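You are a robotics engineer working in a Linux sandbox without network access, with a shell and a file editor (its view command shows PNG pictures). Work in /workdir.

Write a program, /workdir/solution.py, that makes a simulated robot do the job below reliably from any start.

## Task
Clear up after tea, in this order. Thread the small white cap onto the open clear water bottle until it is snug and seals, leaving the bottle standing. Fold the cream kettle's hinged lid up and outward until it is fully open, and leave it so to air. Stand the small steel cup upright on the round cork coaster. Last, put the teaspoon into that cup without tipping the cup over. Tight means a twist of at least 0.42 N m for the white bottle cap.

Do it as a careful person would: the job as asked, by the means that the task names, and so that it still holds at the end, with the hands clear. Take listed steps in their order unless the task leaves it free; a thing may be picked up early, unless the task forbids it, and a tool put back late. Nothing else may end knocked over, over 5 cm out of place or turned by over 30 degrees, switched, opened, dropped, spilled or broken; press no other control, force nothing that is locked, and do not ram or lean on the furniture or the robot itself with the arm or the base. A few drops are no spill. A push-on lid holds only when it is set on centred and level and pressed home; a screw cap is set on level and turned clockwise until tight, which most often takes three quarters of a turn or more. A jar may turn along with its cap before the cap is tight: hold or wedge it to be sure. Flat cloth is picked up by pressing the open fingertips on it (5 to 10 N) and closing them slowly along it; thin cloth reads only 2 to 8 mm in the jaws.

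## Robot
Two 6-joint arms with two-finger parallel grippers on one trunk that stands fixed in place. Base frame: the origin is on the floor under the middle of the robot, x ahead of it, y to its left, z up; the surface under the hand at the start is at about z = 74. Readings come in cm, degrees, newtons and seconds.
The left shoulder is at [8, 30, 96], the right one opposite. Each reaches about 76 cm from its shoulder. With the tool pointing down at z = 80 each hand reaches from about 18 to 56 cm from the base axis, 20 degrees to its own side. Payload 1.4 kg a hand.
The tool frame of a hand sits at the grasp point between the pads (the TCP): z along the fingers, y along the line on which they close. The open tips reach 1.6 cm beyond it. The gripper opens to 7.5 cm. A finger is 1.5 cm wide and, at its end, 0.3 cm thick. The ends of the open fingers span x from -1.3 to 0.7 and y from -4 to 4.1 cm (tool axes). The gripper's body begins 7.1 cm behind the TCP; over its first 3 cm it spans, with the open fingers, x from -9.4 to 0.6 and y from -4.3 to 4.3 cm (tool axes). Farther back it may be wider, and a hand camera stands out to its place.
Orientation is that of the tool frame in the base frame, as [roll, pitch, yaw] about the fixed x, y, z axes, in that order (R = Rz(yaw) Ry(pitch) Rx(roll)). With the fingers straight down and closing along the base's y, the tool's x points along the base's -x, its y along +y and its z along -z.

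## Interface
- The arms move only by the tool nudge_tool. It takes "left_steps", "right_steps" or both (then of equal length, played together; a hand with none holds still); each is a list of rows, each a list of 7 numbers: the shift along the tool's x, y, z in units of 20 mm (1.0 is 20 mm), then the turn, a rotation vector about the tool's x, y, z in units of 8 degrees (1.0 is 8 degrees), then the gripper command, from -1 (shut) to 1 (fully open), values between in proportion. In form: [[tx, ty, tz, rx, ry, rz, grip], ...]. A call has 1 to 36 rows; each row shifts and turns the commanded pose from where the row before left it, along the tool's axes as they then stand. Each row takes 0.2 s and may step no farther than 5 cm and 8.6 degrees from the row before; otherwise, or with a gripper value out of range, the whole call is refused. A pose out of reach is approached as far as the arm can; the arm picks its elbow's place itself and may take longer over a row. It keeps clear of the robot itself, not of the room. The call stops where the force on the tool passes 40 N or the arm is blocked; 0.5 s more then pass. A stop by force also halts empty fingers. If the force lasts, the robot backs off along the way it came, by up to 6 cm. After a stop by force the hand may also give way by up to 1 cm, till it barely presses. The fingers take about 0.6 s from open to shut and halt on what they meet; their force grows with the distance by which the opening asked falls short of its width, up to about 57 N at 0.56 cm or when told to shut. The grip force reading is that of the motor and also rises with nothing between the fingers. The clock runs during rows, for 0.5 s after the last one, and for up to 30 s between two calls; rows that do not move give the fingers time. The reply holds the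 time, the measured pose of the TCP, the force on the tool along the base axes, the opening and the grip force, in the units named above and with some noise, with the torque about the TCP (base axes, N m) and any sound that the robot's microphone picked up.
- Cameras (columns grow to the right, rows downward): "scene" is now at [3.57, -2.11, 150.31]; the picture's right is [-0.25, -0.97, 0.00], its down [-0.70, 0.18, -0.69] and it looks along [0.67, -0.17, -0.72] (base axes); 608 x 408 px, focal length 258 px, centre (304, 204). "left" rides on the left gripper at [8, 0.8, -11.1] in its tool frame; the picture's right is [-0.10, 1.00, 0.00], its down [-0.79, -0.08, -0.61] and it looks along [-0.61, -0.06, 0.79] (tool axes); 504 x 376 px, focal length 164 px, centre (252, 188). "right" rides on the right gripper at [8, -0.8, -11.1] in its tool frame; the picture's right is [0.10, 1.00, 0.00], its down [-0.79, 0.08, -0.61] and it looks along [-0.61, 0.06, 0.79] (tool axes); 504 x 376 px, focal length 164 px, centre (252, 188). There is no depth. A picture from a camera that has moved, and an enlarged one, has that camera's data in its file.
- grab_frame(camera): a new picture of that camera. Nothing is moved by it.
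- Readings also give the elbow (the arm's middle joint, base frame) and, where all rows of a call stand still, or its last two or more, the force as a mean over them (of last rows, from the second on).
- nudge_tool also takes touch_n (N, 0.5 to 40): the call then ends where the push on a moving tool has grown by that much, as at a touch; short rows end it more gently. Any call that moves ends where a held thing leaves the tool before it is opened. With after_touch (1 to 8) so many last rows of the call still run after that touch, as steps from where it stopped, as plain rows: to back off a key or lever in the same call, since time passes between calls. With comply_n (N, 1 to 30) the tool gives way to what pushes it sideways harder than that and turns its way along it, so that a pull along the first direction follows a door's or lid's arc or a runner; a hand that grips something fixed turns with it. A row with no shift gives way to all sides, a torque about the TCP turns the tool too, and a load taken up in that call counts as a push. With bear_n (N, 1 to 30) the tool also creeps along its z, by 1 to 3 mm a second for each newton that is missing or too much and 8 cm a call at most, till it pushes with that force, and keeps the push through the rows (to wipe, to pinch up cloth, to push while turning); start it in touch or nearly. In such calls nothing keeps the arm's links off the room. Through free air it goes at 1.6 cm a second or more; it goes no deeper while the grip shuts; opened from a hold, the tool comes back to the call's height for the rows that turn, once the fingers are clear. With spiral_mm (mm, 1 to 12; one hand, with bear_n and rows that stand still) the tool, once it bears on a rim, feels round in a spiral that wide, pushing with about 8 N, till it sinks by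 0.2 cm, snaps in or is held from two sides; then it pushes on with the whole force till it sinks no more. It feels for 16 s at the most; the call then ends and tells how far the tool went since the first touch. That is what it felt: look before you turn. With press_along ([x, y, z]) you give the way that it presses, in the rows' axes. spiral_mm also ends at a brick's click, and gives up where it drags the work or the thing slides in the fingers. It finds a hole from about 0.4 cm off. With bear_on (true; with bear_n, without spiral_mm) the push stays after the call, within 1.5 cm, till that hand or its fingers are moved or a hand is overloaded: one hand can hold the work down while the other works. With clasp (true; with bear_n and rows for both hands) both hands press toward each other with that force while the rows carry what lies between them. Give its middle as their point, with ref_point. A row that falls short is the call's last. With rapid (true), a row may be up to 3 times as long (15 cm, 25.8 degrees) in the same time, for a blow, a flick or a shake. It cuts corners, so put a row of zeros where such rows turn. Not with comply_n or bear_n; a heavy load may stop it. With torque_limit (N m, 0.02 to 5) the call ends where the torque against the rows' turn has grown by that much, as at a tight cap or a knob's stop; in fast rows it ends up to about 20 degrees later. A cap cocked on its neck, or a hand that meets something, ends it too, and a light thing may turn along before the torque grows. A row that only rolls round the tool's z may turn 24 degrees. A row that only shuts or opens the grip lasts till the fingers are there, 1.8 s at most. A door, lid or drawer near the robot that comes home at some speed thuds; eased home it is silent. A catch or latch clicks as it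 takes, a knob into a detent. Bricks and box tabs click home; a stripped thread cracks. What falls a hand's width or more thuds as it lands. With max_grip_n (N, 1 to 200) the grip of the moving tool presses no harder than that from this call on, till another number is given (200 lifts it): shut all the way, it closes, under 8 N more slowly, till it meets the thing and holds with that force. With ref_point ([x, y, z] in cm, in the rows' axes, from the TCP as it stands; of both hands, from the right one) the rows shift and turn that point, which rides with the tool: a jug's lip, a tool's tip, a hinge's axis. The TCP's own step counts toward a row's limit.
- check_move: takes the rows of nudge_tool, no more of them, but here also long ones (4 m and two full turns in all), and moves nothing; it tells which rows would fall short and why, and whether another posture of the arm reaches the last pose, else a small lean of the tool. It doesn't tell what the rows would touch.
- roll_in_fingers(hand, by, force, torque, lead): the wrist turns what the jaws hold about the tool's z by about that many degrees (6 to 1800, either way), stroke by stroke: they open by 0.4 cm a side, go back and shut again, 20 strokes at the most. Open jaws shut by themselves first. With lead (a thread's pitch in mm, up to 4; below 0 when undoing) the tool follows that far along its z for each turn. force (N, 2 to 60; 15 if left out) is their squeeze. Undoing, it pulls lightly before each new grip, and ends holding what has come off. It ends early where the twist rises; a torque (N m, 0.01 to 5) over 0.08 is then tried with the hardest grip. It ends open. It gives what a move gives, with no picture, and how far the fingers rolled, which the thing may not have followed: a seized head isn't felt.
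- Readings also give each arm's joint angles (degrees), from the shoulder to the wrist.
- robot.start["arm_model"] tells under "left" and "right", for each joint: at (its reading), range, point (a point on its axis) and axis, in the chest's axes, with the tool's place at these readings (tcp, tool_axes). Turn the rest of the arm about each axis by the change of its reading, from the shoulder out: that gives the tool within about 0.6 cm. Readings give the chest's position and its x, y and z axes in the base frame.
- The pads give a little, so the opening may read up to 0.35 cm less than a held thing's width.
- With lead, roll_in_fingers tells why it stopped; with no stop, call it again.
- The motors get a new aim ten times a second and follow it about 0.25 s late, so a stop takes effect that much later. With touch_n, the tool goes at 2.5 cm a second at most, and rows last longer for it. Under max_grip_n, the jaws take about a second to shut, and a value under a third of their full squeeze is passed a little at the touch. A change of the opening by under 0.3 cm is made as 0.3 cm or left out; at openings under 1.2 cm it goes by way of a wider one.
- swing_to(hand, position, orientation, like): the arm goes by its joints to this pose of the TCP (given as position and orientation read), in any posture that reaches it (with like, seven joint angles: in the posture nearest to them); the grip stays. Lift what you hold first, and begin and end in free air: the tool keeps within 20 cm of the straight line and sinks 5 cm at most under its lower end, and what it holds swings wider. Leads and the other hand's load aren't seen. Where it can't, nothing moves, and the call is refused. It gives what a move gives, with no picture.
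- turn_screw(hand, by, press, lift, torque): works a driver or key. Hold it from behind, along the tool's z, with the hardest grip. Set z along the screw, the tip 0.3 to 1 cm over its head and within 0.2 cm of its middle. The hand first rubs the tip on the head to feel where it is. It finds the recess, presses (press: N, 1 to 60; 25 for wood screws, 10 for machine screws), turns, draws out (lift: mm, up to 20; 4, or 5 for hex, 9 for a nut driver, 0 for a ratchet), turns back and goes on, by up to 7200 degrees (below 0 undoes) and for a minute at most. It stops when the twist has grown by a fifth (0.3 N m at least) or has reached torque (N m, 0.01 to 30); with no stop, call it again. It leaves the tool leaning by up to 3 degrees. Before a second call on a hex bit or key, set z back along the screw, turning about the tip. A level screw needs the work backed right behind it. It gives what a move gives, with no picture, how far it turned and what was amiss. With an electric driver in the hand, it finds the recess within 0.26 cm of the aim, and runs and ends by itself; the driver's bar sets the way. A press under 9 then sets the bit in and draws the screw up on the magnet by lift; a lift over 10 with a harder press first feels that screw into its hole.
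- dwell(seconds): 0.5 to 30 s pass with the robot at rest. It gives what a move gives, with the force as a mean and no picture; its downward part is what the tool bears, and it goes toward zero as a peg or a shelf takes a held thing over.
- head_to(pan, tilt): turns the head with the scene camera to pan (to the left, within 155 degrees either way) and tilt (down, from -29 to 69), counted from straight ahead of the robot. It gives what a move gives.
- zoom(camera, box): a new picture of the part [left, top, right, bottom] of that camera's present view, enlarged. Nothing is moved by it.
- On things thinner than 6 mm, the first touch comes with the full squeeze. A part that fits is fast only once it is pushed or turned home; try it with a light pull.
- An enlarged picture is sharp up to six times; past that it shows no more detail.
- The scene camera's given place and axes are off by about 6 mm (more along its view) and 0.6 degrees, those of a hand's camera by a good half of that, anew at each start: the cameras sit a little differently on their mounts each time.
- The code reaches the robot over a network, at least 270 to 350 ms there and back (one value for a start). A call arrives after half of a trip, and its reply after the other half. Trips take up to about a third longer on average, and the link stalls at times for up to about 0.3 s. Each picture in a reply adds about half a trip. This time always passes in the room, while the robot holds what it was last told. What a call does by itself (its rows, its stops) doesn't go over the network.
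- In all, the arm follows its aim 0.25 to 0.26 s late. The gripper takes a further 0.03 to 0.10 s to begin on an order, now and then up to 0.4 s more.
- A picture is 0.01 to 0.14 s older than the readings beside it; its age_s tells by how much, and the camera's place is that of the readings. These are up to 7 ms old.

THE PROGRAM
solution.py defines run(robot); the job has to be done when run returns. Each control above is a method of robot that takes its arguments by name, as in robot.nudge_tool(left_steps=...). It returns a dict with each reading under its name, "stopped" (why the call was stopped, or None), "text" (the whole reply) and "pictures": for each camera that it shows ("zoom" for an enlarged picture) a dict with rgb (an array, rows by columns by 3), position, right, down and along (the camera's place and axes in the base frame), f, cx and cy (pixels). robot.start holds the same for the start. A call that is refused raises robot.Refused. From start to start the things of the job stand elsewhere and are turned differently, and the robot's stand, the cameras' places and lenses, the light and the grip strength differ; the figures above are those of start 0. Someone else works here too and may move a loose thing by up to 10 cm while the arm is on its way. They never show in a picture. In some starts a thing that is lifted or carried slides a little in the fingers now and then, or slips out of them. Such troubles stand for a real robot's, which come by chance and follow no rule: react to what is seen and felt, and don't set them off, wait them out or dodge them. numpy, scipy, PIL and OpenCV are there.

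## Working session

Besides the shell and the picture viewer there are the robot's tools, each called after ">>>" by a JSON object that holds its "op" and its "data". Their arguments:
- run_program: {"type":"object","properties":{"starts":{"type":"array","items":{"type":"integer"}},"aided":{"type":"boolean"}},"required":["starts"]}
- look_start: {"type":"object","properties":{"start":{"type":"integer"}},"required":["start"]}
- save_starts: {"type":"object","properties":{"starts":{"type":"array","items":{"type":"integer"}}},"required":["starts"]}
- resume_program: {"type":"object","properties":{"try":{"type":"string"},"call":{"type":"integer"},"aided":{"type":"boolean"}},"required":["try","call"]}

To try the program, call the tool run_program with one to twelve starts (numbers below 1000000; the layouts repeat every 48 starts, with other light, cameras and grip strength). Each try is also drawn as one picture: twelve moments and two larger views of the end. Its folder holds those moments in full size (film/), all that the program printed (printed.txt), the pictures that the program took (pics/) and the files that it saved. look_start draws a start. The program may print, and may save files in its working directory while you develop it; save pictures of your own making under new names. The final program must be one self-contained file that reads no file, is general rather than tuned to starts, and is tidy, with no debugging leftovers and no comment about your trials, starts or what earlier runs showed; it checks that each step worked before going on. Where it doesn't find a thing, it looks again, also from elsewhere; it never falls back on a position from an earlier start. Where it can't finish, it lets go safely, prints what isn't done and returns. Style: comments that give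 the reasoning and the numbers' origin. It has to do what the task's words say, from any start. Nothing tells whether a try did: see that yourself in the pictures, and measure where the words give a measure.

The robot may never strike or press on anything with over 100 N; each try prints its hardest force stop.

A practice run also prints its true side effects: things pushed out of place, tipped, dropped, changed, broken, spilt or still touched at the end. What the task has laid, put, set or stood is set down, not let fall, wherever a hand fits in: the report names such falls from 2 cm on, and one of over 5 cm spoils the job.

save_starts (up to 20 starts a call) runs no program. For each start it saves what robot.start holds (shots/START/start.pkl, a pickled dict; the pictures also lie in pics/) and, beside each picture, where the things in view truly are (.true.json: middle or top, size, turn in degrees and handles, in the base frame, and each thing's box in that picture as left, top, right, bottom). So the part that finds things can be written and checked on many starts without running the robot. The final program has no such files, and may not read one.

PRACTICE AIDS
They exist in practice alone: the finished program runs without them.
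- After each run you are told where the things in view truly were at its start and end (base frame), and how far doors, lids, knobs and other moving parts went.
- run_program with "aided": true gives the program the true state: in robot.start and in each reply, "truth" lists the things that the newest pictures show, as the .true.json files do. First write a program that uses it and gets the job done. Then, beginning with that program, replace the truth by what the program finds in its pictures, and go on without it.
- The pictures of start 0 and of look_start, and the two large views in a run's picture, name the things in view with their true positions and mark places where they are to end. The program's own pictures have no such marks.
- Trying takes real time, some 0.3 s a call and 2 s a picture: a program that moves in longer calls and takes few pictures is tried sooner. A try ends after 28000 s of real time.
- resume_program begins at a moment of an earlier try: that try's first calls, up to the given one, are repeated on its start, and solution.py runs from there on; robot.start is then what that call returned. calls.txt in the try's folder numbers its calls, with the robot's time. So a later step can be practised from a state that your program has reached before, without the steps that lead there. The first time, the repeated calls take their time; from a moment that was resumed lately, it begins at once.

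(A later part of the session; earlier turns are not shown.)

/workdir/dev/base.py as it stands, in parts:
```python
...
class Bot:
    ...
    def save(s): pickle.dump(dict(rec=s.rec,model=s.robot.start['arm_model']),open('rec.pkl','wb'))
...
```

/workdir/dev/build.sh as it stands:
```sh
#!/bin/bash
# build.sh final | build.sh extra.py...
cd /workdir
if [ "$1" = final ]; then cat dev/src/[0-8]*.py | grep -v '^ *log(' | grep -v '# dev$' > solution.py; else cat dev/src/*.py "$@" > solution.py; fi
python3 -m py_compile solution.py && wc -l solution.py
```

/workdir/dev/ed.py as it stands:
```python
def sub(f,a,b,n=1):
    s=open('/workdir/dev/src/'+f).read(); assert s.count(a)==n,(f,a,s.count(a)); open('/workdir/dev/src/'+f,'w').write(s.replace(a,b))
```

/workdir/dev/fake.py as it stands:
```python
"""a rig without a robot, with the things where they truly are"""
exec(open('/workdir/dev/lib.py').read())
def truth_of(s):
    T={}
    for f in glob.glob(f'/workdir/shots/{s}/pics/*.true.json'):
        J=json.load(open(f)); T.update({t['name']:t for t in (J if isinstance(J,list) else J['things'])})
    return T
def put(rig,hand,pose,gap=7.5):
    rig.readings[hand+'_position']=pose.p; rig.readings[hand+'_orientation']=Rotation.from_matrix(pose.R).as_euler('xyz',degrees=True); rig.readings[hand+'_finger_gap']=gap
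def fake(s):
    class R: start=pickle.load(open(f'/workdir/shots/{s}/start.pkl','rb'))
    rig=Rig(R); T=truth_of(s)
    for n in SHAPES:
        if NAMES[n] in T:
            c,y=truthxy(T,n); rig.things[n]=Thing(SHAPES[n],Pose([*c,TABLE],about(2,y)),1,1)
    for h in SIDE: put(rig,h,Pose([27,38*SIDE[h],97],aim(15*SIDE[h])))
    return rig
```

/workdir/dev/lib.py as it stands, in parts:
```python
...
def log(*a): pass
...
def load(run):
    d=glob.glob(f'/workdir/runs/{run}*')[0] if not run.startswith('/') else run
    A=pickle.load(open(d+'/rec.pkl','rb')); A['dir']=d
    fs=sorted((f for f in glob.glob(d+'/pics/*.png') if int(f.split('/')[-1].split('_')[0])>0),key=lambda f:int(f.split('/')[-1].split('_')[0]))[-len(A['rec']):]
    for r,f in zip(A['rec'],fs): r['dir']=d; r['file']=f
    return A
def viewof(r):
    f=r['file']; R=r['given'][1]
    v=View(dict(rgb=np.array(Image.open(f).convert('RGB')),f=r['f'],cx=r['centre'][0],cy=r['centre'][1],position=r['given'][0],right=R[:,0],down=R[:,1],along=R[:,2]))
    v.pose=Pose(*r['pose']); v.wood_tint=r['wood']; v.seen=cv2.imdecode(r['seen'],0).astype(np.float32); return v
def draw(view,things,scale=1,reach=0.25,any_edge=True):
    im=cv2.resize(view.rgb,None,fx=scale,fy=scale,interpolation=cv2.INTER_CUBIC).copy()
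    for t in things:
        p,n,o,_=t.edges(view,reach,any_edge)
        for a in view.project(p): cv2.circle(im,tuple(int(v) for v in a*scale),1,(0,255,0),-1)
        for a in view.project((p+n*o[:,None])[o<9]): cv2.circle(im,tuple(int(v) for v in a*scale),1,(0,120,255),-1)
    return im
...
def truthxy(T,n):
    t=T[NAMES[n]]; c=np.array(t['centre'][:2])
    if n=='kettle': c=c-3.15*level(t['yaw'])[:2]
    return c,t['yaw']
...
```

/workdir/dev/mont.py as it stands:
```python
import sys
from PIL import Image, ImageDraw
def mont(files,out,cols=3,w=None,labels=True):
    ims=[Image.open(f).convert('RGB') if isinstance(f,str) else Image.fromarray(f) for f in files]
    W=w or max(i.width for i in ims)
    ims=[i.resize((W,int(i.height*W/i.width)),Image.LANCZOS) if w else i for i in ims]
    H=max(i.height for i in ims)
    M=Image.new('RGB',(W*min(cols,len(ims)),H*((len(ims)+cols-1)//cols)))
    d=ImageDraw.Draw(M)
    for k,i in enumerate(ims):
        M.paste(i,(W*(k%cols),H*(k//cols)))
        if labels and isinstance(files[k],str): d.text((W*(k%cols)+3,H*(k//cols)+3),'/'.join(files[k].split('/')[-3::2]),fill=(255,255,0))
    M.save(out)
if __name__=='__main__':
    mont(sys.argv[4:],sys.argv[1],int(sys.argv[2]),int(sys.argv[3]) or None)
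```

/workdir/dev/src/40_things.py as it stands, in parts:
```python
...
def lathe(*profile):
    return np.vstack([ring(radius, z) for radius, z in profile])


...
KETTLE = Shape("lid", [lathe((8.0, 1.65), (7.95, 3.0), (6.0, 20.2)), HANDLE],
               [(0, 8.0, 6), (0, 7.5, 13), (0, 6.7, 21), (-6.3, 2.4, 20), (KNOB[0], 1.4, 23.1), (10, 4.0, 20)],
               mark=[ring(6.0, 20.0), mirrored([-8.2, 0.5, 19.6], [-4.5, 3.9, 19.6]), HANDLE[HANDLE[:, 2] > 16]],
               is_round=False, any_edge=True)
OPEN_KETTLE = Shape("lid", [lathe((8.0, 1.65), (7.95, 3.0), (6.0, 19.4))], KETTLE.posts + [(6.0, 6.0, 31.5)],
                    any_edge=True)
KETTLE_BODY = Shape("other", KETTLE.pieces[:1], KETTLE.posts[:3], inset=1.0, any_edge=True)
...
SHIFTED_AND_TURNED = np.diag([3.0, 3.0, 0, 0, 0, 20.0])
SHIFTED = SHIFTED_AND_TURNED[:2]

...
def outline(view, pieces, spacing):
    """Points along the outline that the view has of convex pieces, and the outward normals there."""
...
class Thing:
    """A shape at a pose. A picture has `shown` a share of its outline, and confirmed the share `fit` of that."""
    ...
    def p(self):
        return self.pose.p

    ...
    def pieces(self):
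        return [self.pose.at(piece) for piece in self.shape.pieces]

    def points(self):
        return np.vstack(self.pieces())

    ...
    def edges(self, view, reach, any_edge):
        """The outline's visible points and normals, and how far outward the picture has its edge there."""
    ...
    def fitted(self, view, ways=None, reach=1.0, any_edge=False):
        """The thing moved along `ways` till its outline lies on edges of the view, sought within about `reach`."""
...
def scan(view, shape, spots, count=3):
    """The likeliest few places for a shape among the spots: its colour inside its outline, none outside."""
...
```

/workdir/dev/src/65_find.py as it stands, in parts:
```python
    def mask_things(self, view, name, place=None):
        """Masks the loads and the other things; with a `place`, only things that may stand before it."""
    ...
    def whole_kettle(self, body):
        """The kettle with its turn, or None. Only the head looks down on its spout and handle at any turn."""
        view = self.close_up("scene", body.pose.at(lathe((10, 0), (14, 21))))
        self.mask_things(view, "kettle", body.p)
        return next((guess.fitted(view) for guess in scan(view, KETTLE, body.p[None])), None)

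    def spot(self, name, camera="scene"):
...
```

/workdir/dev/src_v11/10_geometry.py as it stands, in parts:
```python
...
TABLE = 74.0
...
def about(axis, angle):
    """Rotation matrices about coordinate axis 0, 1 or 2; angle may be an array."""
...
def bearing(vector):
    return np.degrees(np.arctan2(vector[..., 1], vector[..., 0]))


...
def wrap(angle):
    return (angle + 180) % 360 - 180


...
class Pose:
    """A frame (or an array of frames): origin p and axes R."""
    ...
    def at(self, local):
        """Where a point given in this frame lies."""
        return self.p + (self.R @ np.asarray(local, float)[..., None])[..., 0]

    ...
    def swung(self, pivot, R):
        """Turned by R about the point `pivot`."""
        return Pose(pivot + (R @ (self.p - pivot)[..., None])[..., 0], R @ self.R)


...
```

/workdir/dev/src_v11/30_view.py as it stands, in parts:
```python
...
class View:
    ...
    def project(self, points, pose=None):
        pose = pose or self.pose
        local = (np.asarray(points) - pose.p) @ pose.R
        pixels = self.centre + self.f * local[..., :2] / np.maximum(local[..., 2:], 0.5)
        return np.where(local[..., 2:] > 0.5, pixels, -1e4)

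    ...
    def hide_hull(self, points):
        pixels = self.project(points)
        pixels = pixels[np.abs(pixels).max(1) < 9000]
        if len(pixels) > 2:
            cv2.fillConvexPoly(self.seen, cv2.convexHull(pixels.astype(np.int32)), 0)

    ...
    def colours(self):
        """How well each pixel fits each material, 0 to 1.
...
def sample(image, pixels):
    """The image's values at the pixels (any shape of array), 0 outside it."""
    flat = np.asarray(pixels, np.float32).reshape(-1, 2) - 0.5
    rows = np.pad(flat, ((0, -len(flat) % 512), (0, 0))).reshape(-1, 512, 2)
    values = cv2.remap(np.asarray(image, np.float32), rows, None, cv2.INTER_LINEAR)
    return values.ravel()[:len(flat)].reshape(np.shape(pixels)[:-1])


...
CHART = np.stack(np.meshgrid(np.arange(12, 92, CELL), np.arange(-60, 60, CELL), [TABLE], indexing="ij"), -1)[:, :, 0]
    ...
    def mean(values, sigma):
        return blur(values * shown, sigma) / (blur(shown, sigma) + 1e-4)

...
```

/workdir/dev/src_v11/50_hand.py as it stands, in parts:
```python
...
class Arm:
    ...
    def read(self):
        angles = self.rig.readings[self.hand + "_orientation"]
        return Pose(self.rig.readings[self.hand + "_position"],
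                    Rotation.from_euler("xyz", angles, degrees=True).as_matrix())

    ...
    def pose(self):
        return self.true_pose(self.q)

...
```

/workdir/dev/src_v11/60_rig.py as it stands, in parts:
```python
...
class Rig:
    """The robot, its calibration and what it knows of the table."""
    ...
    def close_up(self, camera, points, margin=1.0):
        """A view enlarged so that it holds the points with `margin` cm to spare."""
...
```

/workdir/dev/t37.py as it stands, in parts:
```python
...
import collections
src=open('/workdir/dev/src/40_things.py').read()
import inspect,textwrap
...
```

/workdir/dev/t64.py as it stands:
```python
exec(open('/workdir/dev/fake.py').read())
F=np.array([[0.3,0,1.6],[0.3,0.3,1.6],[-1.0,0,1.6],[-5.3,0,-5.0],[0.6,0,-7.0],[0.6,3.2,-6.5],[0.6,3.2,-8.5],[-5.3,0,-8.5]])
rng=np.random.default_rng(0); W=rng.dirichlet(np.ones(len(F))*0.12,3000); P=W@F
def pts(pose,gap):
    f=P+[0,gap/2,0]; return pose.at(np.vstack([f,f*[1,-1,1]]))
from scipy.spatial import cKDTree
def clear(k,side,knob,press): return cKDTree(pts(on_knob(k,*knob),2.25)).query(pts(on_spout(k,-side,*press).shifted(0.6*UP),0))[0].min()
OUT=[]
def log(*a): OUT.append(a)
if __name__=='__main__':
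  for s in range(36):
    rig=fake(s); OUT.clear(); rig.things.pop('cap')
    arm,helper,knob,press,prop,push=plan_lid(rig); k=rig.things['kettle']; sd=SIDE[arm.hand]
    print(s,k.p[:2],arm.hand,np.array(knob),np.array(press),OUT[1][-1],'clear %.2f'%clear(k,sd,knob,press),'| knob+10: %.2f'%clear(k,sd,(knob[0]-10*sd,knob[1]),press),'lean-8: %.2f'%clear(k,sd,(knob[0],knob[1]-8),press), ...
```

```bash
cd /workdir && sed -i 's/Thing(SHAPES\[n\],Pose/Thing(KETTLE if n=="kettle" else SHAPES[n],Pose/' dev/fake.py && cat dev/lib.py && python3 dev/t64.py; ls -t dev/t6*.py; cat dev/t63.py; cat dev/mkset.py
```

```text
"""loads the source parts into one namespace for offline tests"""
import glob,pickle,sys,time,json
import numpy as np
np.set_printoptions(suppress=True,linewidth=170,precision=2)
exec(compile(''.join(open(_f).read() for _f in sorted(glob.glob('/workdir/dev/src/[0-8]*.py'))),'src','exec'))
def log(*a): pass
def tr(*a): return ""
sys.path.insert(0,'/workdir/dev')
from mont import mont
def readpose(r,h): return Pose(r[h+'_position'],Rotation.from_euler('xyz',r[h+'_orientation'],degrees=True).as_matrix())
from PIL import Image
def load(run):
    d=glob.glob(f'/workdir/runs/{run}*')[0] if not run.startswith('/') else run
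    A=pickle.load(open(d+'/rec.pkl','rb')); A['dir']=d
    fs=sorted((f for f in glob.glob(d+'/pics/*.png') if int(f.split('/')[-1].split('_')[0])>0),key=lambda f:int(f.split('/')[-1].split('_')[0]))[-len(A['rec']):]
    for r,f in zip(A['rec'],fs): r['dir']=d; r['file']=f
    return A
def viewof(r):
    f=r['file']; R=r['given'][1]
    v=View(dict(rgb=np.array(Image.open(f).convert('RGB')),f=r['f'],cx=r['centre'][0],cy=r['centre'][1],position=r['given'][0],right=R[:,0],down=R[:,1],along=R[:,2]))
    v.pose=Pose(*r['pose']); v.wood_tint=r['wood']; v.seen=cv2.imdecode(r['seen'],0).astype(np.float32); return v
def draw(view,things,scale=1,reach=0.25,any_edge=True):
    im=cv2.resize(view.rgb,None,fx=scale,fy=scale,interpolation=cv2.INTER_CUBIC).copy()
    for t in things:
        p,n,o,_=t.edges(view,reach,any_edge)
        for a in view.project(p): cv2.circle(im,tuple(int(v) for v in a*scale),1,(0,255,0),-1)
        for a in view.project((p+n*o[:,None])[o<9]): cv2.circle(im,tuple(int(v) for v in a*scale),1,(0,120,255),-1)
    return im
NAMES={'kettle':'kettle','bottle':'water bottle','coaster':'coaster','cup':'steel cup','spoon':'teaspoon','cap':'white bottle cap'}
def truthxy(T,n):
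    t=T[NAMES[n]]; c=np.array(t['centre'][:2])
    if n=='kettle': c=c-3.15*level(t['yaw'])[:2]
    return c,t['yaw']
RUNS=['009_start3']+[f'010_start{k}' for k in (49,55,58,60,63,69,76,83)]
0 [ 64.85 -10.  ] right [35. 70.] [-65.  78.] 0.95 clear 0.75 | knob+10: 1.22 lean-8: 1.16 [-55.  86.] 2.1
1 [63.95  0.  ] left [-35.  70.] [45. 78.] 0.95 clear 0.81 | knob+10: 1.20 lean-8: 1.14 [40. 86.] 2.58
2 [ 65.35 -10.  ] right [35. 70.] [-45.  78.] 0.95 clear 0.81 | knob+10: 1.20 lean-8: 1.14 [-25.  86.] 2.58
3 [64.27  7.87] left [-35.  70.] [40. 78.] 0.95 clear 0.80 | knob+10: 1.19 lean-8: 1.12 [35. 86.] 2.58
4 [60.85  0.  ] left [-35.  70.] [45. 78.] 0.95 clear 0.81 | knob+10: 1.20 lean-8: 1.14 [40. 86.] 2.58
5 [61.25 -5.  ] right [35. 70.] [-50.  78.] 0.96 clear 0.78 | knob+10: 1.18 lean-8: 1.16 [-50.  86.] 2.59
6 [71.65 -5.  ] right [35. 74.] [-45.  78.] 0.79 clear 0.67 | knob+10: 1.05 lean-8: 0.98 [-40.  86.] 2.52
7 [69.15 -5.  ] right [35. 70.] [-45.  78.] 0.95 clear 0.81 | knob+10: 1.20 lean-8: 1.14 [-40.  86.] 2.58
8 [60.95 -1.2 ] right [35. 70.] [-45.  78.] 0.95 clear 0.81 | knob+10: 1.20 lean-8: 1.14 [-40.  86.] 2.58
9 [60.95 -8.5 ] right [35. 70.] [-45.  78.] 0.95 clear 0.81 | knob+10: 1.20 lean-8: 1.14 [-40.  86.] 2.58
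10 [66.15 -5.  ] right [35. 70.] [-45.  78.] 0.95 clear 0.81 | knob+10: 1.20 lean-8: 1.14 [-40.  86.] 2.58
11 [60.95 -7.1 ] right [35. 70.] [-45.  78.] 0.95 clear 0.81 | knob+10: 1.20 lean-8: 1.14 [-40.  86.] 2.58
12 [67.35  0.  ] left [-35.  70.] [45. 78.] 0.95 clear 0.81 | knob+10: 1.20 lean-8: 1.14 [40. 86.] 2.58
13 [71.85 -5.  ] right [35. 74.] [-45.  78.] 0.79 clear 0.67 | knob+10: 1.05 lean-8: 0.98 [-40.  86.] 2.52
14 [65.55 -5.  ] right [35. 70.] [-45.  78.] 0.95 clear 0.81 | knob+10: 1.20 lean-8: 1.14 [-40.  86.] 2.58
15 [ 70.05 -10.  ] right [35. 70.] [-45.  78.] 0.95 clear 0.81 | knob+10: 1.20 lean-8: 1.14 [-40.  86.] 2.58
16 [65.95 -1.2 ] right [35. 70.] [-45.  78.] 0.95 clear 0.81 | knob+10: 1.20 lean-8: 1.14 [-40.  86.] 2.58
17 [60.95 -8.2 ] right [35. 70.] [-45.  78.] 0.95 clear 0.81 | knob+10: 1.20 lean-8: 1.14 [-40.  86.] 2.58
18 [ 72.25 -10.  ] right [35. 70.] [-45.  78.] 0.95 clear 0.81 | knob+10: 1.20 lean-8: 1.14 [-40.  86.] 2.58
19 [ 69.55 -10.  ] right [35. 70.] [-45.  78.] 0.95 clear 0.81 | knob+10: 1.20 lean-8: 1.14 [-30.  86.] 2.59
20 [ 61.05 -10.  ] right [35. 70.] [-75.  78.] 0.84 clear 0.77 | knob+10: 1.32 lean-8: 1.19 [-70.  86.] 2.53
21 [64.37  7.77] left [-30.  70.] [45. 82.] 0.9 clear 0.59 | knob+10: 0.98 lean-8: 1.04 [35. 86.] 2.54
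22 [65.95 -5.  ] right [35. 70.] [-35.  82.] 0.94 clear 0.84 | knob+10: 1.21 lean-8: 1.16 [-15.  86.] 2.02
23 [65.95 -7.9 ] right [35. 70.] [-45.  78.] 0.95 clear 0.81 | knob+10: 1.20 lean-8: 1.14 [-40.  86.] 2.37
24 [70.65 -5.  ] right [35. 70.] [-45.  78.] 0.95 clear 0.81 | knob+10: 1.20 lean-8: 1.14 [-40.  86.] 2.17
25 [60.55 -5.  ] right [35. 70.] [-45.  78.] 0.95 clear 0.81 | knob+10: 1.20 lean-8: 1.14 [-40.  86.] 2.58
26 [64.35 -5.  ] right [35. 70.] [-45.  78.] 0.95 clear 0.81 | knob+10: 1.20 lean-8: 1.14 [-40.  86.] 2.58
27 [ 64.65 -10.  ] right [35. 70.] [-45.  78.] 0.95 clear 0.81 | knob+10: 1.20 lean-8: 1.14 [-40.  86.] 2.58
28 [57.85 -5.  ] right [35. 70.] [-45.  78.] 0.95 clear 0.81 | knob+10: 1.20 lean-8: 1.14 [-40.  86.] 2.58
29 [60.95  0.3 ] left [-35.  70.] [45. 78.] 0.95 clear 0.81 | knob+10: 1.20 lean-8: 1.14 [40. 86.] 2.58
30 [69.35 -5.  ] right [35. 70.] [-45.  78.] 0.95 clear 0.81 | knob+10: 1.20 lean-8: 1.14 [-30.  86.] 2.59
31 [67.45 -5.  ] right [35. 70.] [-35.  86.] 0.93 clear 0.84 | knob+10: 1.25 lean-8: 1.20 [-20.  86.] 1.95
32 [71.25 -5.  ] right [35. 70.] [-45.  78.] 0.95 clear 0.81 | knob+10: 1.20 lean-8: 1.14 [-30.  86.] 2.59
33 [65.95  0.  ] left [-35.  70.] [45. 78.] 0.95 clear 0.81 | knob+10: 1.20 lean-8: 1.14 [40. 86.] 2.58
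34 [65.95 -5.9 ] right [35. 70.] [-45.  78.] 0.95 clear 0.81 | knob+10: 1.20 lean-8: 1.14 [-40.  86.] 2.58
35 [55.95 -6.4 ] right [35. 70.] [-45.  78.] 0.95 clear 0.81 | knob+10: 1.20 lean-8: 1.14 [-40.  86.] 2.58
dev/t64.py
dev/t63.py
dev/t62.py
dev/t61.py
dev/t60.py
dev/t6.py
exec(open('/workdir/dev/lib.py').read())
S=pickle.load(open('/workdir/dev/set.pkl','rb'))
spots=CHART[::2,::2].reshape(-1,3); spots=spots[(np.hypot(spots[:,0],spots[:,1])<86)&(np.abs(spots[:,1])<52)]
body=KETTLE.pieces[0]
V={'cream':Shape('cream',[body],[],inset=1.0),'other':Shape('other',[body],[],inset=1.0)}
out={n:[] for n in V}; Y=[]
for s,D in sorted(S.items()):
    v=viewof(D['search']); c=D['kettle']['thing'][0][:2]; yaw=truthxy(D['truth'],'kettle')[1]
    for n,shape in V.items():
        G=scan(v,shape,spots[::3],6); d=[np.linalg.norm(g.p[:2]-c) for g in G]; ok=[k for k,x in enumerate(d) if x<3]
        false=max([g.fit for g,x in zip(G,d) if x>=6]+[0])
        out[n].append((round(G[ok[0]].fit,2) if ok else 0,ok[0] if ok else 9,round(false,2),round(d[0],1),s))
    p=np.r_[c,TABLE]; turns=np.arange(0,360,10.)
    fits=[Thing(KETTLE,Pose(p,about(2,t))).fitted(v) for t in turns]
    e=np.array([abs(wrap(bearing(f.pose.R[:,0])-yaw)) for f in fits]); f=np.array([f.fit for f in fits])
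    g=scan(v,KETTLE,p[None],1)
    Y.append((s,f[e<4].max() if (e<4).any() else 0,f[e>8].max(),e[e>8][f[e>8].argmax()],wrap(bearing(g[0].pose.R[:,0])-yaw) if g else 999,g[0].fit if g else 0))
for n,o in out.items(): print(n,'median',np.median([x[0] for x in o]),[tuple(float(y) for y in x) for x in sorted(o)[:7]],'ranks>0:',[(x[4],x[1]) for x in o if x[1]>0],'max d',max(x[3] for x in o),'max false',max(x[2] for x in o))
Y=np.array(Y); print(Y[np.argsort(Y[:,1]-Y[:,2])[:10]]); print(Y[np.argsort(-np.abs(Y[:,4]))[:6]])
"""collects the first search picture and first kettle close-up of each recorded start -> dev/set.pkl"""
exec(open('/workdir/dev/lib.py').read())
import re
def truth_of(layout):
    T={}
    for f in glob.glob(f'/workdir/shots/{layout}/pics/*.true.json'):
        for t in json.load(open(f))['things']: T[t['name']]=t
    return T
S={}
for d in sorted(glob.glob('/workdir/runs/0[2-9]*/rec.pkl')):
    d=d[:-8]; m=re.search(r'start(\d+)',d); s=int(m[1])
    if s in S: continue
    try: A=load(d)
    except Exception as e: continue
    R=[r for r in A['rec'] if 'search' in r['by'] and r['cam']=='scene' and 'look' not in r['by'] and 'seen' in r]
    K=[r for r in A['rec'] if r.get('name')=='kettle' and r['cam']=='scene' and 'survey' in r['by']]
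    if not R or not K or 'file' not in R[0] or R[0]['n']>45: continue
    S[s]=dict(run=d,search=R[0],kettle=K[0],truth=truth_of(s%48))
pickle.dump(S,open('/workdir/dev/set.pkl','wb')); print(len(S),sorted(S))
```

```bash
cd /workdir && cat > dev/t65.py <<'EOF'
exec(open('/workdir/dev/lib.py').read())
S=pickle.load(open('/workdir/dev/set.pkl','rb'))
spots=CHART[::2,::2].reshape(-1,3); spots=spots[(np.hypot(spots[:,0],spots[:,1])<86)&(np.abs(spots[:,1])<52)]
Y=[]
for s,D in sorted(S.items()):
    v=viewof(D['search']); c=D['kettle']['thing'][0][:2]; yaw=truthxy(D['truth'],'kettle')[1]
    t=time.time(); G=scan(v,KETTLE_BODY,spots); t=time.time()-t
    w=viewof(D['kettle']); b=G[0].fitted(w)
    k=next((g.fitted(w) for g in scan(w,KETTLE,b.p[None])),None)
    Y.append((s,G[0].fit,np.linalg.norm(G[0].p[:2]-c),b.fit,b.shown,np.linalg.norm(b.p[:2]-c),k.fit,k.shown,np.linalg.norm(k.p[:2]-c),wrap(bearing(k.pose.R[:,0])-yaw),t))
Y=np.array(Y); print(np.median(Y,0)); print(Y[np.argsort(Y[:,3])[:8]]); print(Y[np.argsort(Y[:,6])[:8]]); print(Y[np.argsort(-np.abs(Y[:,9]))[:5]])
EOF
python3 dev/t65.py
```

```text
[29.5   0.78  0.3   0.97  1.    0.    0.95  1.    0.   -0.04  0.18]
[[104.     0.73   0.54   0.83   1.     0.     0.8    1.     0.     0.13   0.18]
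 [108.     0.67   0.3    0.87   1.     0.     0.84   1.     0.    -0.13   0.17]
 [173.     0.72   0.84   0.87   1.     0.     0.83   1.     0.     0.44   0.18]
 [156.     0.72   0.59   0.88   1.     0.     0.84   1.     0.     0.06   0.16]
 [  4.     0.7    0.66   0.88   1.     0.     0.83   1.     0.01  18.04   0.15]
 [ 26.     0.82   0.18   0.89   1.     0.     0.94   1.     0.    -0.74   0.16]
 [ 67.     0.71   0.31   0.9    1.     0.     0.88   1.     0.     0.12   0.19]
 [ 12.     0.74   0.21   0.91   1.     0.     0.92   1.     0.    -0.41   0.16]]
[[104.     0.73   0.54   0.83   1.     0.     0.8    1.     0.     0.13   0.18]
 [  4.     0.7    0.66   0.88   1.     0.     0.83   1.     0.01  18.04   0.15]
 [173.     0.72   0.84   0.87   1.     0.     0.83   1.     0.     0.44   0.18]
 [108.     0.67   0.3    0.87   1.     0.     0.84   1.     0.    -0.13   0.17]
 [156.     0.72   0.59   0.88   1.     0.     0.84   1.     0.     0.06   0.16]
 [ 33.     0.68   0.23   0.98   1.     0.01   0.87   1.     0.   -17.94   0.17]
 [ 28.     0.79   0.35   0.93   1.     0.01   0.88   1.     0.    -0.68   0.2 ]
 [ 67.     0.71   0.31   0.9    1.     0.     0.88   1.     0.     0.12   0.19]]
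[[  4.     0.7    0.66   0.88   1.     0.     0.83   1.     0.01  18.04   0.15]
 [ 33.     0.68   0.23   0.98   1.     0.01   0.87   1.     0.   -17.94   0.17]
 [ 64.     0.7    0.4    0.96   1.     0.01   0.9    1.     0.    10.73   0.18]
 [ 17.     0.76   0.09   0.96   1.     0.     0.89   1.     0.    -7.73   0.17]
 [149.     0.86   0.2    0.98   1.     0.     0.98   1.     0.    -0.86   0.17]]
```

```bash
cd /workdir && cat > dev/t66.py <<'EOF'
exec(open('/workdir/dev/lib.py').read())
S=pickle.load(open('/workdir/dev/set.pkl','rb'))
ims=[]
for s in (4,33,64,17):
    D=S[s]; c=D['kettle']['thing'][0][:2]; yaw=truthxy(D['truth'],'kettle')[1]
    w=viewof(D['kettle']); g=scan(w,KETTLE,np.r_[c,TABLE][None])[0]
    k=g.fitted(w); t=Thing(KETTLE,Pose(k.p,about(2,yaw)))
    print(s,c,yaw,wrap(bearing(g.pose.R[:,0])-yaw),wrap(bearing(k.pose.R[:,0])-yaw),k.fit,'rec',wrap(bearing(D['kettle']['thing'][1][:,0])-yaw), 'from truth',wrap(bearing(t.fitted(w).pose.R[:,0])-yaw),t.fitted(w).fit)
    ims+= [draw(w,[k]),draw(w,[t])]
im=np.vstack([np.hstack(ims[0:2]),np.hstack(ims[2:4]),np.hstack(ims[4:6])])
Image.fromarray(im).save('dev/v.png')
EOF
python3 dev/t66.py
```

```text
4 [61.16 -0.46] 0.0 11.647539557421482 18.196115568561964 0.8351648351648352 rec -0.17013878166736163 from truth -0.1665143143170269 0.8602941176470589
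33 [66.64 -0.67] 0.0 -25.03092274383704 -18.601754508458555 0.8795620437956204 rec 0.18348797996659982 from truth 0.18081965393125188 0.9560439560439561
64 [67.4 -1.5] 0.0 10.454625282128433 10.709294909810694 0.8937728937728938 rec 0.0963233923384621 from truth 0.1097523629211139 0.9562043795620438
17 [60.99 -8.41] 0.0 -8.146307464084458 -7.527077398300946 0.8974358974358975 rec -0.21538907566190346 from truth -0.2166058805736384 0.9633699633699634
```

View /workdir/dev/v.png

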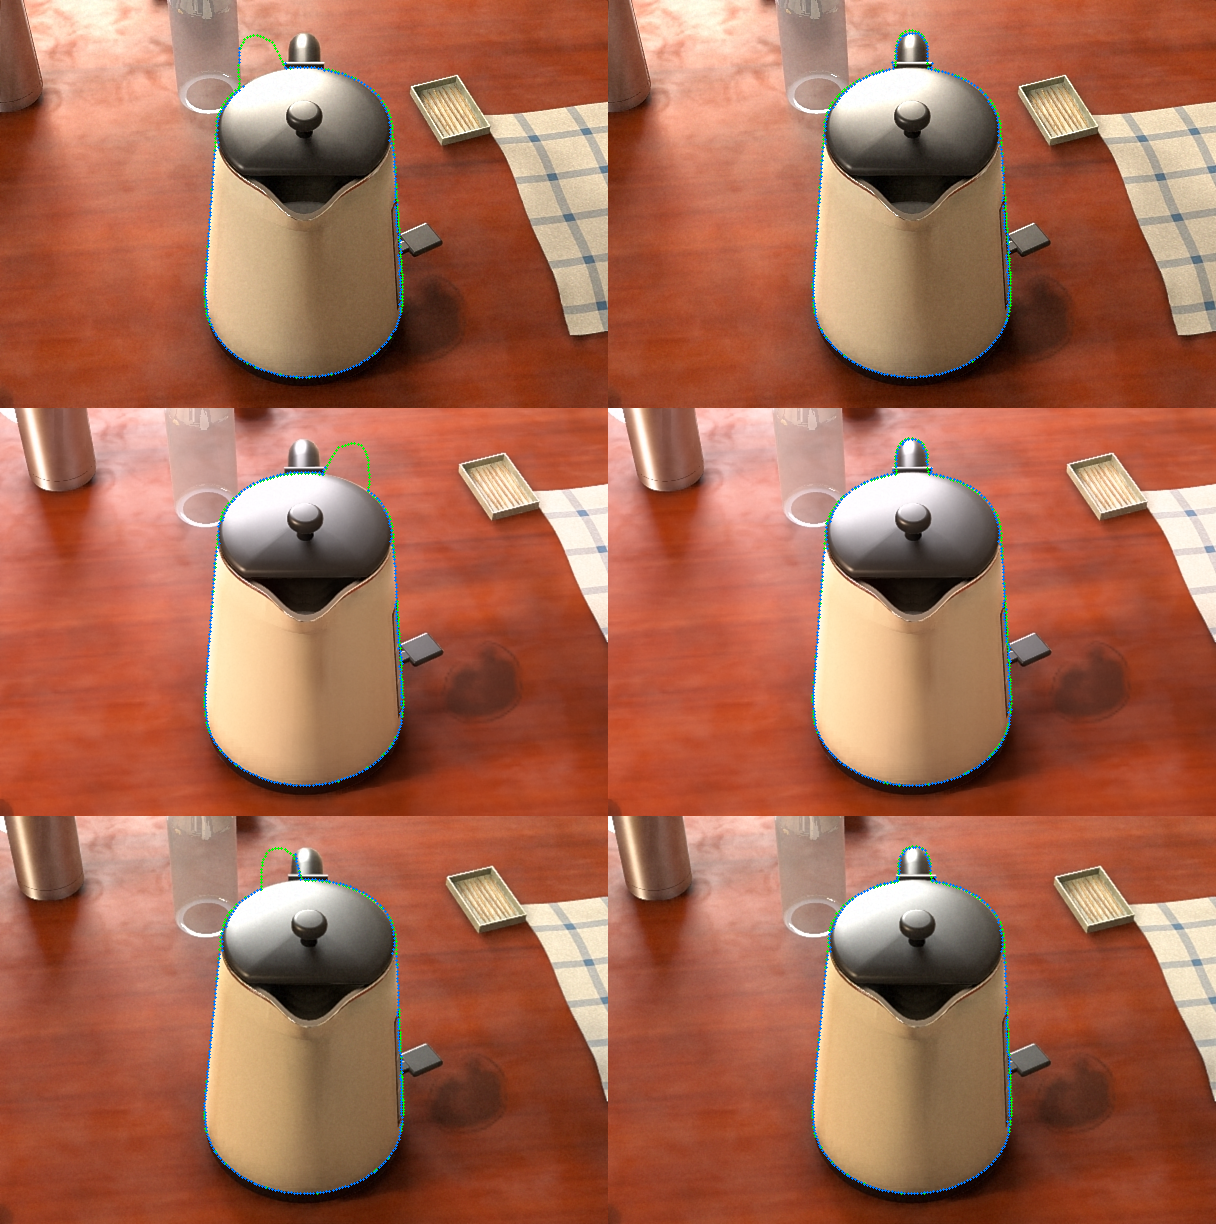

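```bash
cd /workdir && cat > dev/t67.py <<'EOF'
exec(open('/workdir/dev/lib.py').read())
S=pickle.load(open('/workdir/dev/set.pkl','rb'))
Y=[]
for s,D in sorted(S.items()):
    c=D['kettle']['thing'][0][:2]; yaw=truthxy(D['truth'],'kettle')[1]
    w=viewof(D['kettle']); p=np.r_[c,TABLE]
    g=scan(w,KETTLE,p[None])[0]; h=bearing(g.pose.R[:,0])
    t=time.time()
    F=[Thing(KETTLE,Pose(p,about(2,h+d))).fitted(w) for d in range(-30,31,6)]
    t=time.time()-t
    e=np.array([abs(wrap(bearing(f.pose.R[:,0])-yaw)) for f in F]); f=np.array([k.fit for k in F])
    # colour score of the mark at each fitted pose
    def contrast(k):
        pts,n=outline(w,[k.pose.at(m) for m in KETTLE.mark],0.3)
        return (sample(w.colours['lid'],w.project(pts-0.5*n))-sample(w.colours['lid'],w.project(pts+0.6*n))).mean()
    cs=np.array([contrast(k) for k in F])
    good=e<3
    Y.append((s,wrap(h-yaw),f[good].max()-f[~good].max(),e[~good][f[~good].argmax()],cs[good].max()-cs[~good].max(),(f+cs)[good].max()-(f+cs)[~good].max(),t))
Y=np.array(Y); print(np.median(Y,0)); 
for k in (2,4,5): print(Y[np.argsort(Y[:,k])[:6]])
print(np.sort(np.abs(Y[:,1]))[-10:])
EOF
python3 dev/t67.py
```

```text
[29.5   0.18  0.06 11.9   0.1   0.17  0.11]
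[[104.    -1.87  -0.    10.25   0.01   0.01   0.1 ]
 [  9.    -1.67   0.01  25.65   0.21   0.25   0.14]
 [156.    -0.48   0.02  25.39   0.04   0.09   0.11]
 [ 14.     1.43   0.02  22.29   0.16   0.2    0.13]
 [ 17.    -8.15   0.03  28.65   0.04   0.11   0.13]
 [153.    -1.51   0.03  26.69   0.15   0.22   0.11]]
[[ 33.   -25.03   0.05   7.4   -0.08  -0.02   0.1 ]
 [ 64.    10.45   0.06  10.71  -0.03   0.03   0.11]
 [173.     0.08   0.03  11.    -0.02   0.02   0.12]
 [  4.    11.65   0.03  18.2   -0.01   0.03   0.12]
 [ 16.    -1.     0.04  19.46   0.     0.05   0.14]
 [104.    -1.87  -0.    10.25   0.01   0.01   0.1 ]]
[[ 33.   -25.03   0.05   7.4   -0.08  -0.02   0.1 ]
 [104.    -1.87  -0.    10.25   0.01   0.01   0.1 ]
 [173.     0.08   0.03  11.    -0.02   0.02   0.12]
 [  4.    11.65   0.03  18.2   -0.01   0.03   0.12]
 [ 64.    10.45   0.06  10.71  -0.03   0.03   0.11]
 [ 16.    -1.     0.04  19.46   0.     0.05   0.14]]
[ 2.52  2.68  2.91  3.18  3.35  3.66  8.15 10.45 11.65 25.03]
```

```bash
cd /workdir && cat > dev/t68.py <<'EOF'
exec(open('/workdir/dev/lib.py').read())
S=pickle.load(open('/workdir/dev/set.pkl','rb'))
Y=[]
print(sorted({round(truthxy(D['truth'],'kettle')[1]) for D in S.values()}))
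def handle_fit(k,w):
    pts,_,off,_=k.edges(w,0.25,True)
    on=np.linalg.norm((pts-k.p)[:,:2],axis=1)>8.3
    return (np.abs(off[on])<0.15).sum()/max(on.sum(),20),on.sum()
for s,D in sorted(S.items()):
    c=D['kettle']['thing'][0][:2]; yaw=truthxy(D['truth'],'kettle')[1]
    w=viewof(D['kettle']); p=np.r_[c,TABLE]
    t=time.time()
    F=[Thing(KETTLE,Pose(p,about(2,d))).fitted(w) for d in range(2,360,6)]
    H=np.array([handle_fit(k,w) for k in F]); f=H[:,0]
    t=time.time()-t
    e=np.array([abs(wrap(bearing(k.pose.R[:,0])-yaw)) for k in F])
    good=e<3
    Y.append((s,f[good].max(),H[good][0,1],f[~good].max(),f[good].max()-f[~good].max(),e[~good][f[~good].argmax()],t))
Y=np.array(Y); print(np.median(Y,0)); print(Y[np.argsort(Y[:,4])[:10]])
EOF
python3 dev/t68.py
```

```text
[0, 45]
[ 29.5    0.92  25.     0.65   0.25 161.84   0.74]
[[ 25.     0.65  26.     0.85  -0.19 159.23   0.68]
 [ 22.     0.69  26.     0.86  -0.17 165.05   0.76]
 [ 14.     0.6   25.     0.76  -0.16 178.14   0.77]
 [162.     0.64  25.     0.7   -0.06 176.33   0.74]
 [ 13.     0.79  24.     0.83  -0.03 157.6    0.73]
 [104.     0.67  27.     0.67   0.   157.74   0.69]
 [  4.     0.88  25.     0.86   0.02 179.52   0.8 ]
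 [ 10.     0.85  26.     0.82   0.03 163.81   0.82]
 [173.     0.72  25.     0.68   0.04 178.59   0.74]
 [ 26.     0.92  26.     0.88   0.05 159.29   0.74]]
```

```bash
cd /workdir && cat > dev/t69.py <<'EOF'
exec(open('/workdir/dev/lib.py').read())
S=pickle.load(open('/workdir/dev/set.pkl','rb'))
Y=[]
for s,D in sorted(S.items()):
    c=D['kettle']['thing'][0][:2]; yaw=truthxy(D['truth'],'kettle')[1]
    w=viewof(D['kettle']); p=np.r_[c,TABLE]
    g=scan(w,KETTLE,p[None])[0]
    w.hide_hull(g.pieces()[0])
    t=time.time()
    F=[Thing(KETTLE,g.pose.swung(p,about(2,d))).fitted(w,SHIFTED_AND_TURNED[5:]) for d in range(-36,37,6)]
    f=np.array([k.fit for k in F])
    t=time.time()-t
    e=np.array([abs(wrap(bearing(k.pose.R[:,0])-yaw)) for k in F])
    good=e<3
    Y.append((s,f[good].max(),f[~good].max(),f[good].max()-f[~good].max(),e[~good][f[~good].argmax()],e[f.argmax()],t))
Y=np.array(Y); print(np.median(Y,0)); print(Y[np.argsort(Y[:,3])[:10]]); print(Y[:,5].max())
EOF
python3 dev/t69.py
```

```text
[29.5   0.92  0.27  0.59 15.91  0.25  0.15]
[[  9.     0.85   0.78   0.07  27.09   0.02   0.13]
 [104.     0.56   0.34   0.21  19.01   0.     0.15]
 [153.     0.93   0.69   0.24  27.66   0.16   0.16]
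 [ 14.     0.64   0.37   0.27  22.36   0.01   0.14]
 [ 17.     1.     0.72   0.28  28.3    0.22   0.14]
 [ 23.     0.92   0.61   0.32  31.41   0.05   0.15]
 [ 22.     0.68   0.34   0.34  21.19   0.57   0.15]
 [162.     0.62   0.28   0.34  25.88   0.49   0.14]
 [ 16.     0.72   0.35   0.37  19.52   0.09   0.15]
 [ 29.     0.63   0.21   0.42   7.18   0.19   0.14]]
0.8215560322126123
```

```bash
cd /workdir && cat > /tmp/e.py <<'EOF'
exec(open('dev/ed.py').read())
sub('dev/src/65_find.py','''        """The kettle with its turn, or None. Only the head looks down on its spout and handle at any turn."""
        view = self.close_up("scene", body.pose.at(lathe((10, 0), (14, 21))))
        self.mask_things(view, "kettle", body.p)
        return next((guess.fitted(view) for guess in scan(view, KETTLE, body.p[None])), None)
''','''        """The kettle with its turn, or None. The head sees that roughly by the dark top, and finely by the handle."""
        before = self.things.get("kettle")
        if before and before.shape is OPEN_KETTLE:  # the raised lid hides the handle
            return Thing(OPEN_KETTLE, Pose(body.p, before.pose.R), body.fit, body.shown)
        view = self.close_up("scene", body.pose.at(lathe((10, 0), (14, 21))))
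        self.mask_things(view, "kettle", body.p)
        rough = scan(view, KETTLE, body.p[None])
        if not rough:
            return None
        view.hide_hull(body.points())
        turns = np.arange(-30, 31, 6)  # a glint on the lid may mislead the rough turn by 25 degrees
        fits = [Thing(KETTLE, rough[0].pose.swung(body.p, about(2, turn))).fitted(view, TURNED) for turn in turns]
        best = fits[np.argmax([handle.fit for handle in fits] - 0.005 * np.abs(turns))]
        log("kettle turn", bearing(rough[0].pose.R[:, 0]), bearing(best.pose.R[:, 0]), best.fit)
        return Thing(KETTLE, best.pose, body.fit, body.shown)
''')
sub('dev/src/40_things.py','SHIFTED = SHIFTED_AND_TURNED[:2]','SHIFTED, TURNED = SHIFTED_AND_TURNED[:2], SHIFTED_AND_TURNED[5:]')
EOF
cat dev/ed.py; python3 /tmp/e.py && cat > dev/t70.py <<'EOF'
exec(open('/workdir/dev/lib.py').read())
S=pickle.load(open('/workdir/dev/set.pkl','rb'))
Y=[]
for s,D in sorted(S.items()):
    c=D['kettle']['thing'][0][:2]; yaw=truthxy(D['truth'],'kettle')[1]
    w=viewof(D['kettle']); p=np.r_[c,TABLE]
    class R: things={}; close_up=staticmethod(lambda *a: w); mask_things=staticmethod(lambda *a: None)
    k=Rig.whole_kettle(R,Thing(KETTLE_BODY,Pose(p,np.eye(3)),1,1))
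    Y.append(wrap(bearing(k.pose.R[:,0])-yaw))
print(np.sort(np.abs(Y))[-5:])
EOF
python3 dev/t70.py; dev/build.sh
```

```text
def sub(f,a,b,n=1):
    s=open('/workdir/dev/src/'+f).read(); assert s.count(a)==n,(f,a,s.count(a)); open('/workdir/dev/src/'+f,'w').write(s.replace(a,b))
1850 solution.pyTraceback (most recent call last):
  File "/tmp/e.py", line 2, in <module>
    sub('dev/src/65_find.py','''        """The kettle with its turn, or None. Only the head looks down on its spout and handle at any turn."""
    ~~~^^^^^^^^^^^^^^^^^^^^^^^^^^^^^^^^^^^^^^^^^^^^^^^^^^^^^^^^^^^^^^^^^^^^^^^^^^^^^^^^^^^^^^^^^^^^^^^^^^^^^^^^^^^^^^^^^^^^^^^^^^^^^^^^^^^^^^^
            view = self.close_up("scene", body.pose.at(lathe((10, 0), (14, 21))))
            ^^^^^^^^^^^^^^^^^^^^^^^^^^^^^^^^^^^^^^^^^^^^^^^^^^^^^^^^^^^^^^^^^^^^^
    ...<16 lines>...
            return Thing(KETTLE, best.pose, body.fit, body.shown)
            ^^^^^^^^^^^^^^^^^^^^^^^^^^^^^^^^^^^^^^^^^^^^^^^^^^^^^
    ''')
    ^^^^
  File "<string>", line 2, in sub
FileNotFoundError: [Errno 2] No such file or directory: '/workdir/dev/src/dev/src/65_find.py'
python3.13: can't open file '/workdir/dev/t70.py': [Errno 2] No such file or directory
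```

```bash
cd /workdir && sed -i "s#sub('dev/src/#sub('#" /tmp/e.py && python3 /tmp/e.py && cat > dev/t70.py <<'EOF'
exec(open('/workdir/dev/lib.py').read())
S=pickle.load(open('/workdir/dev/set.pkl','rb'))
Y=[]
for s,D in sorted(S.items()):
    c=D['kettle']['thing'][0][:2]; yaw=truthxy(D['truth'],'kettle')[1]
    w=viewof(D['kettle']); p=np.r_[c,TABLE]
    class R: things={}; close_up=staticmethod(lambda *a: w); mask_things=staticmethod(lambda *a: None)
    k=Rig.whole_kettle(R,Thing(KETTLE_BODY,Pose(p,np.eye(3)),1,1))
    Y.append(wrap(bearing(k.pose.R[:,0])-yaw))
print(np.sort(np.abs(Y))[-5:])
EOF
python3 dev/t70.py; dev/build.sh
```

```text
[0.69 0.78 0.78 0.8  0.84]
1861 solution.py
```

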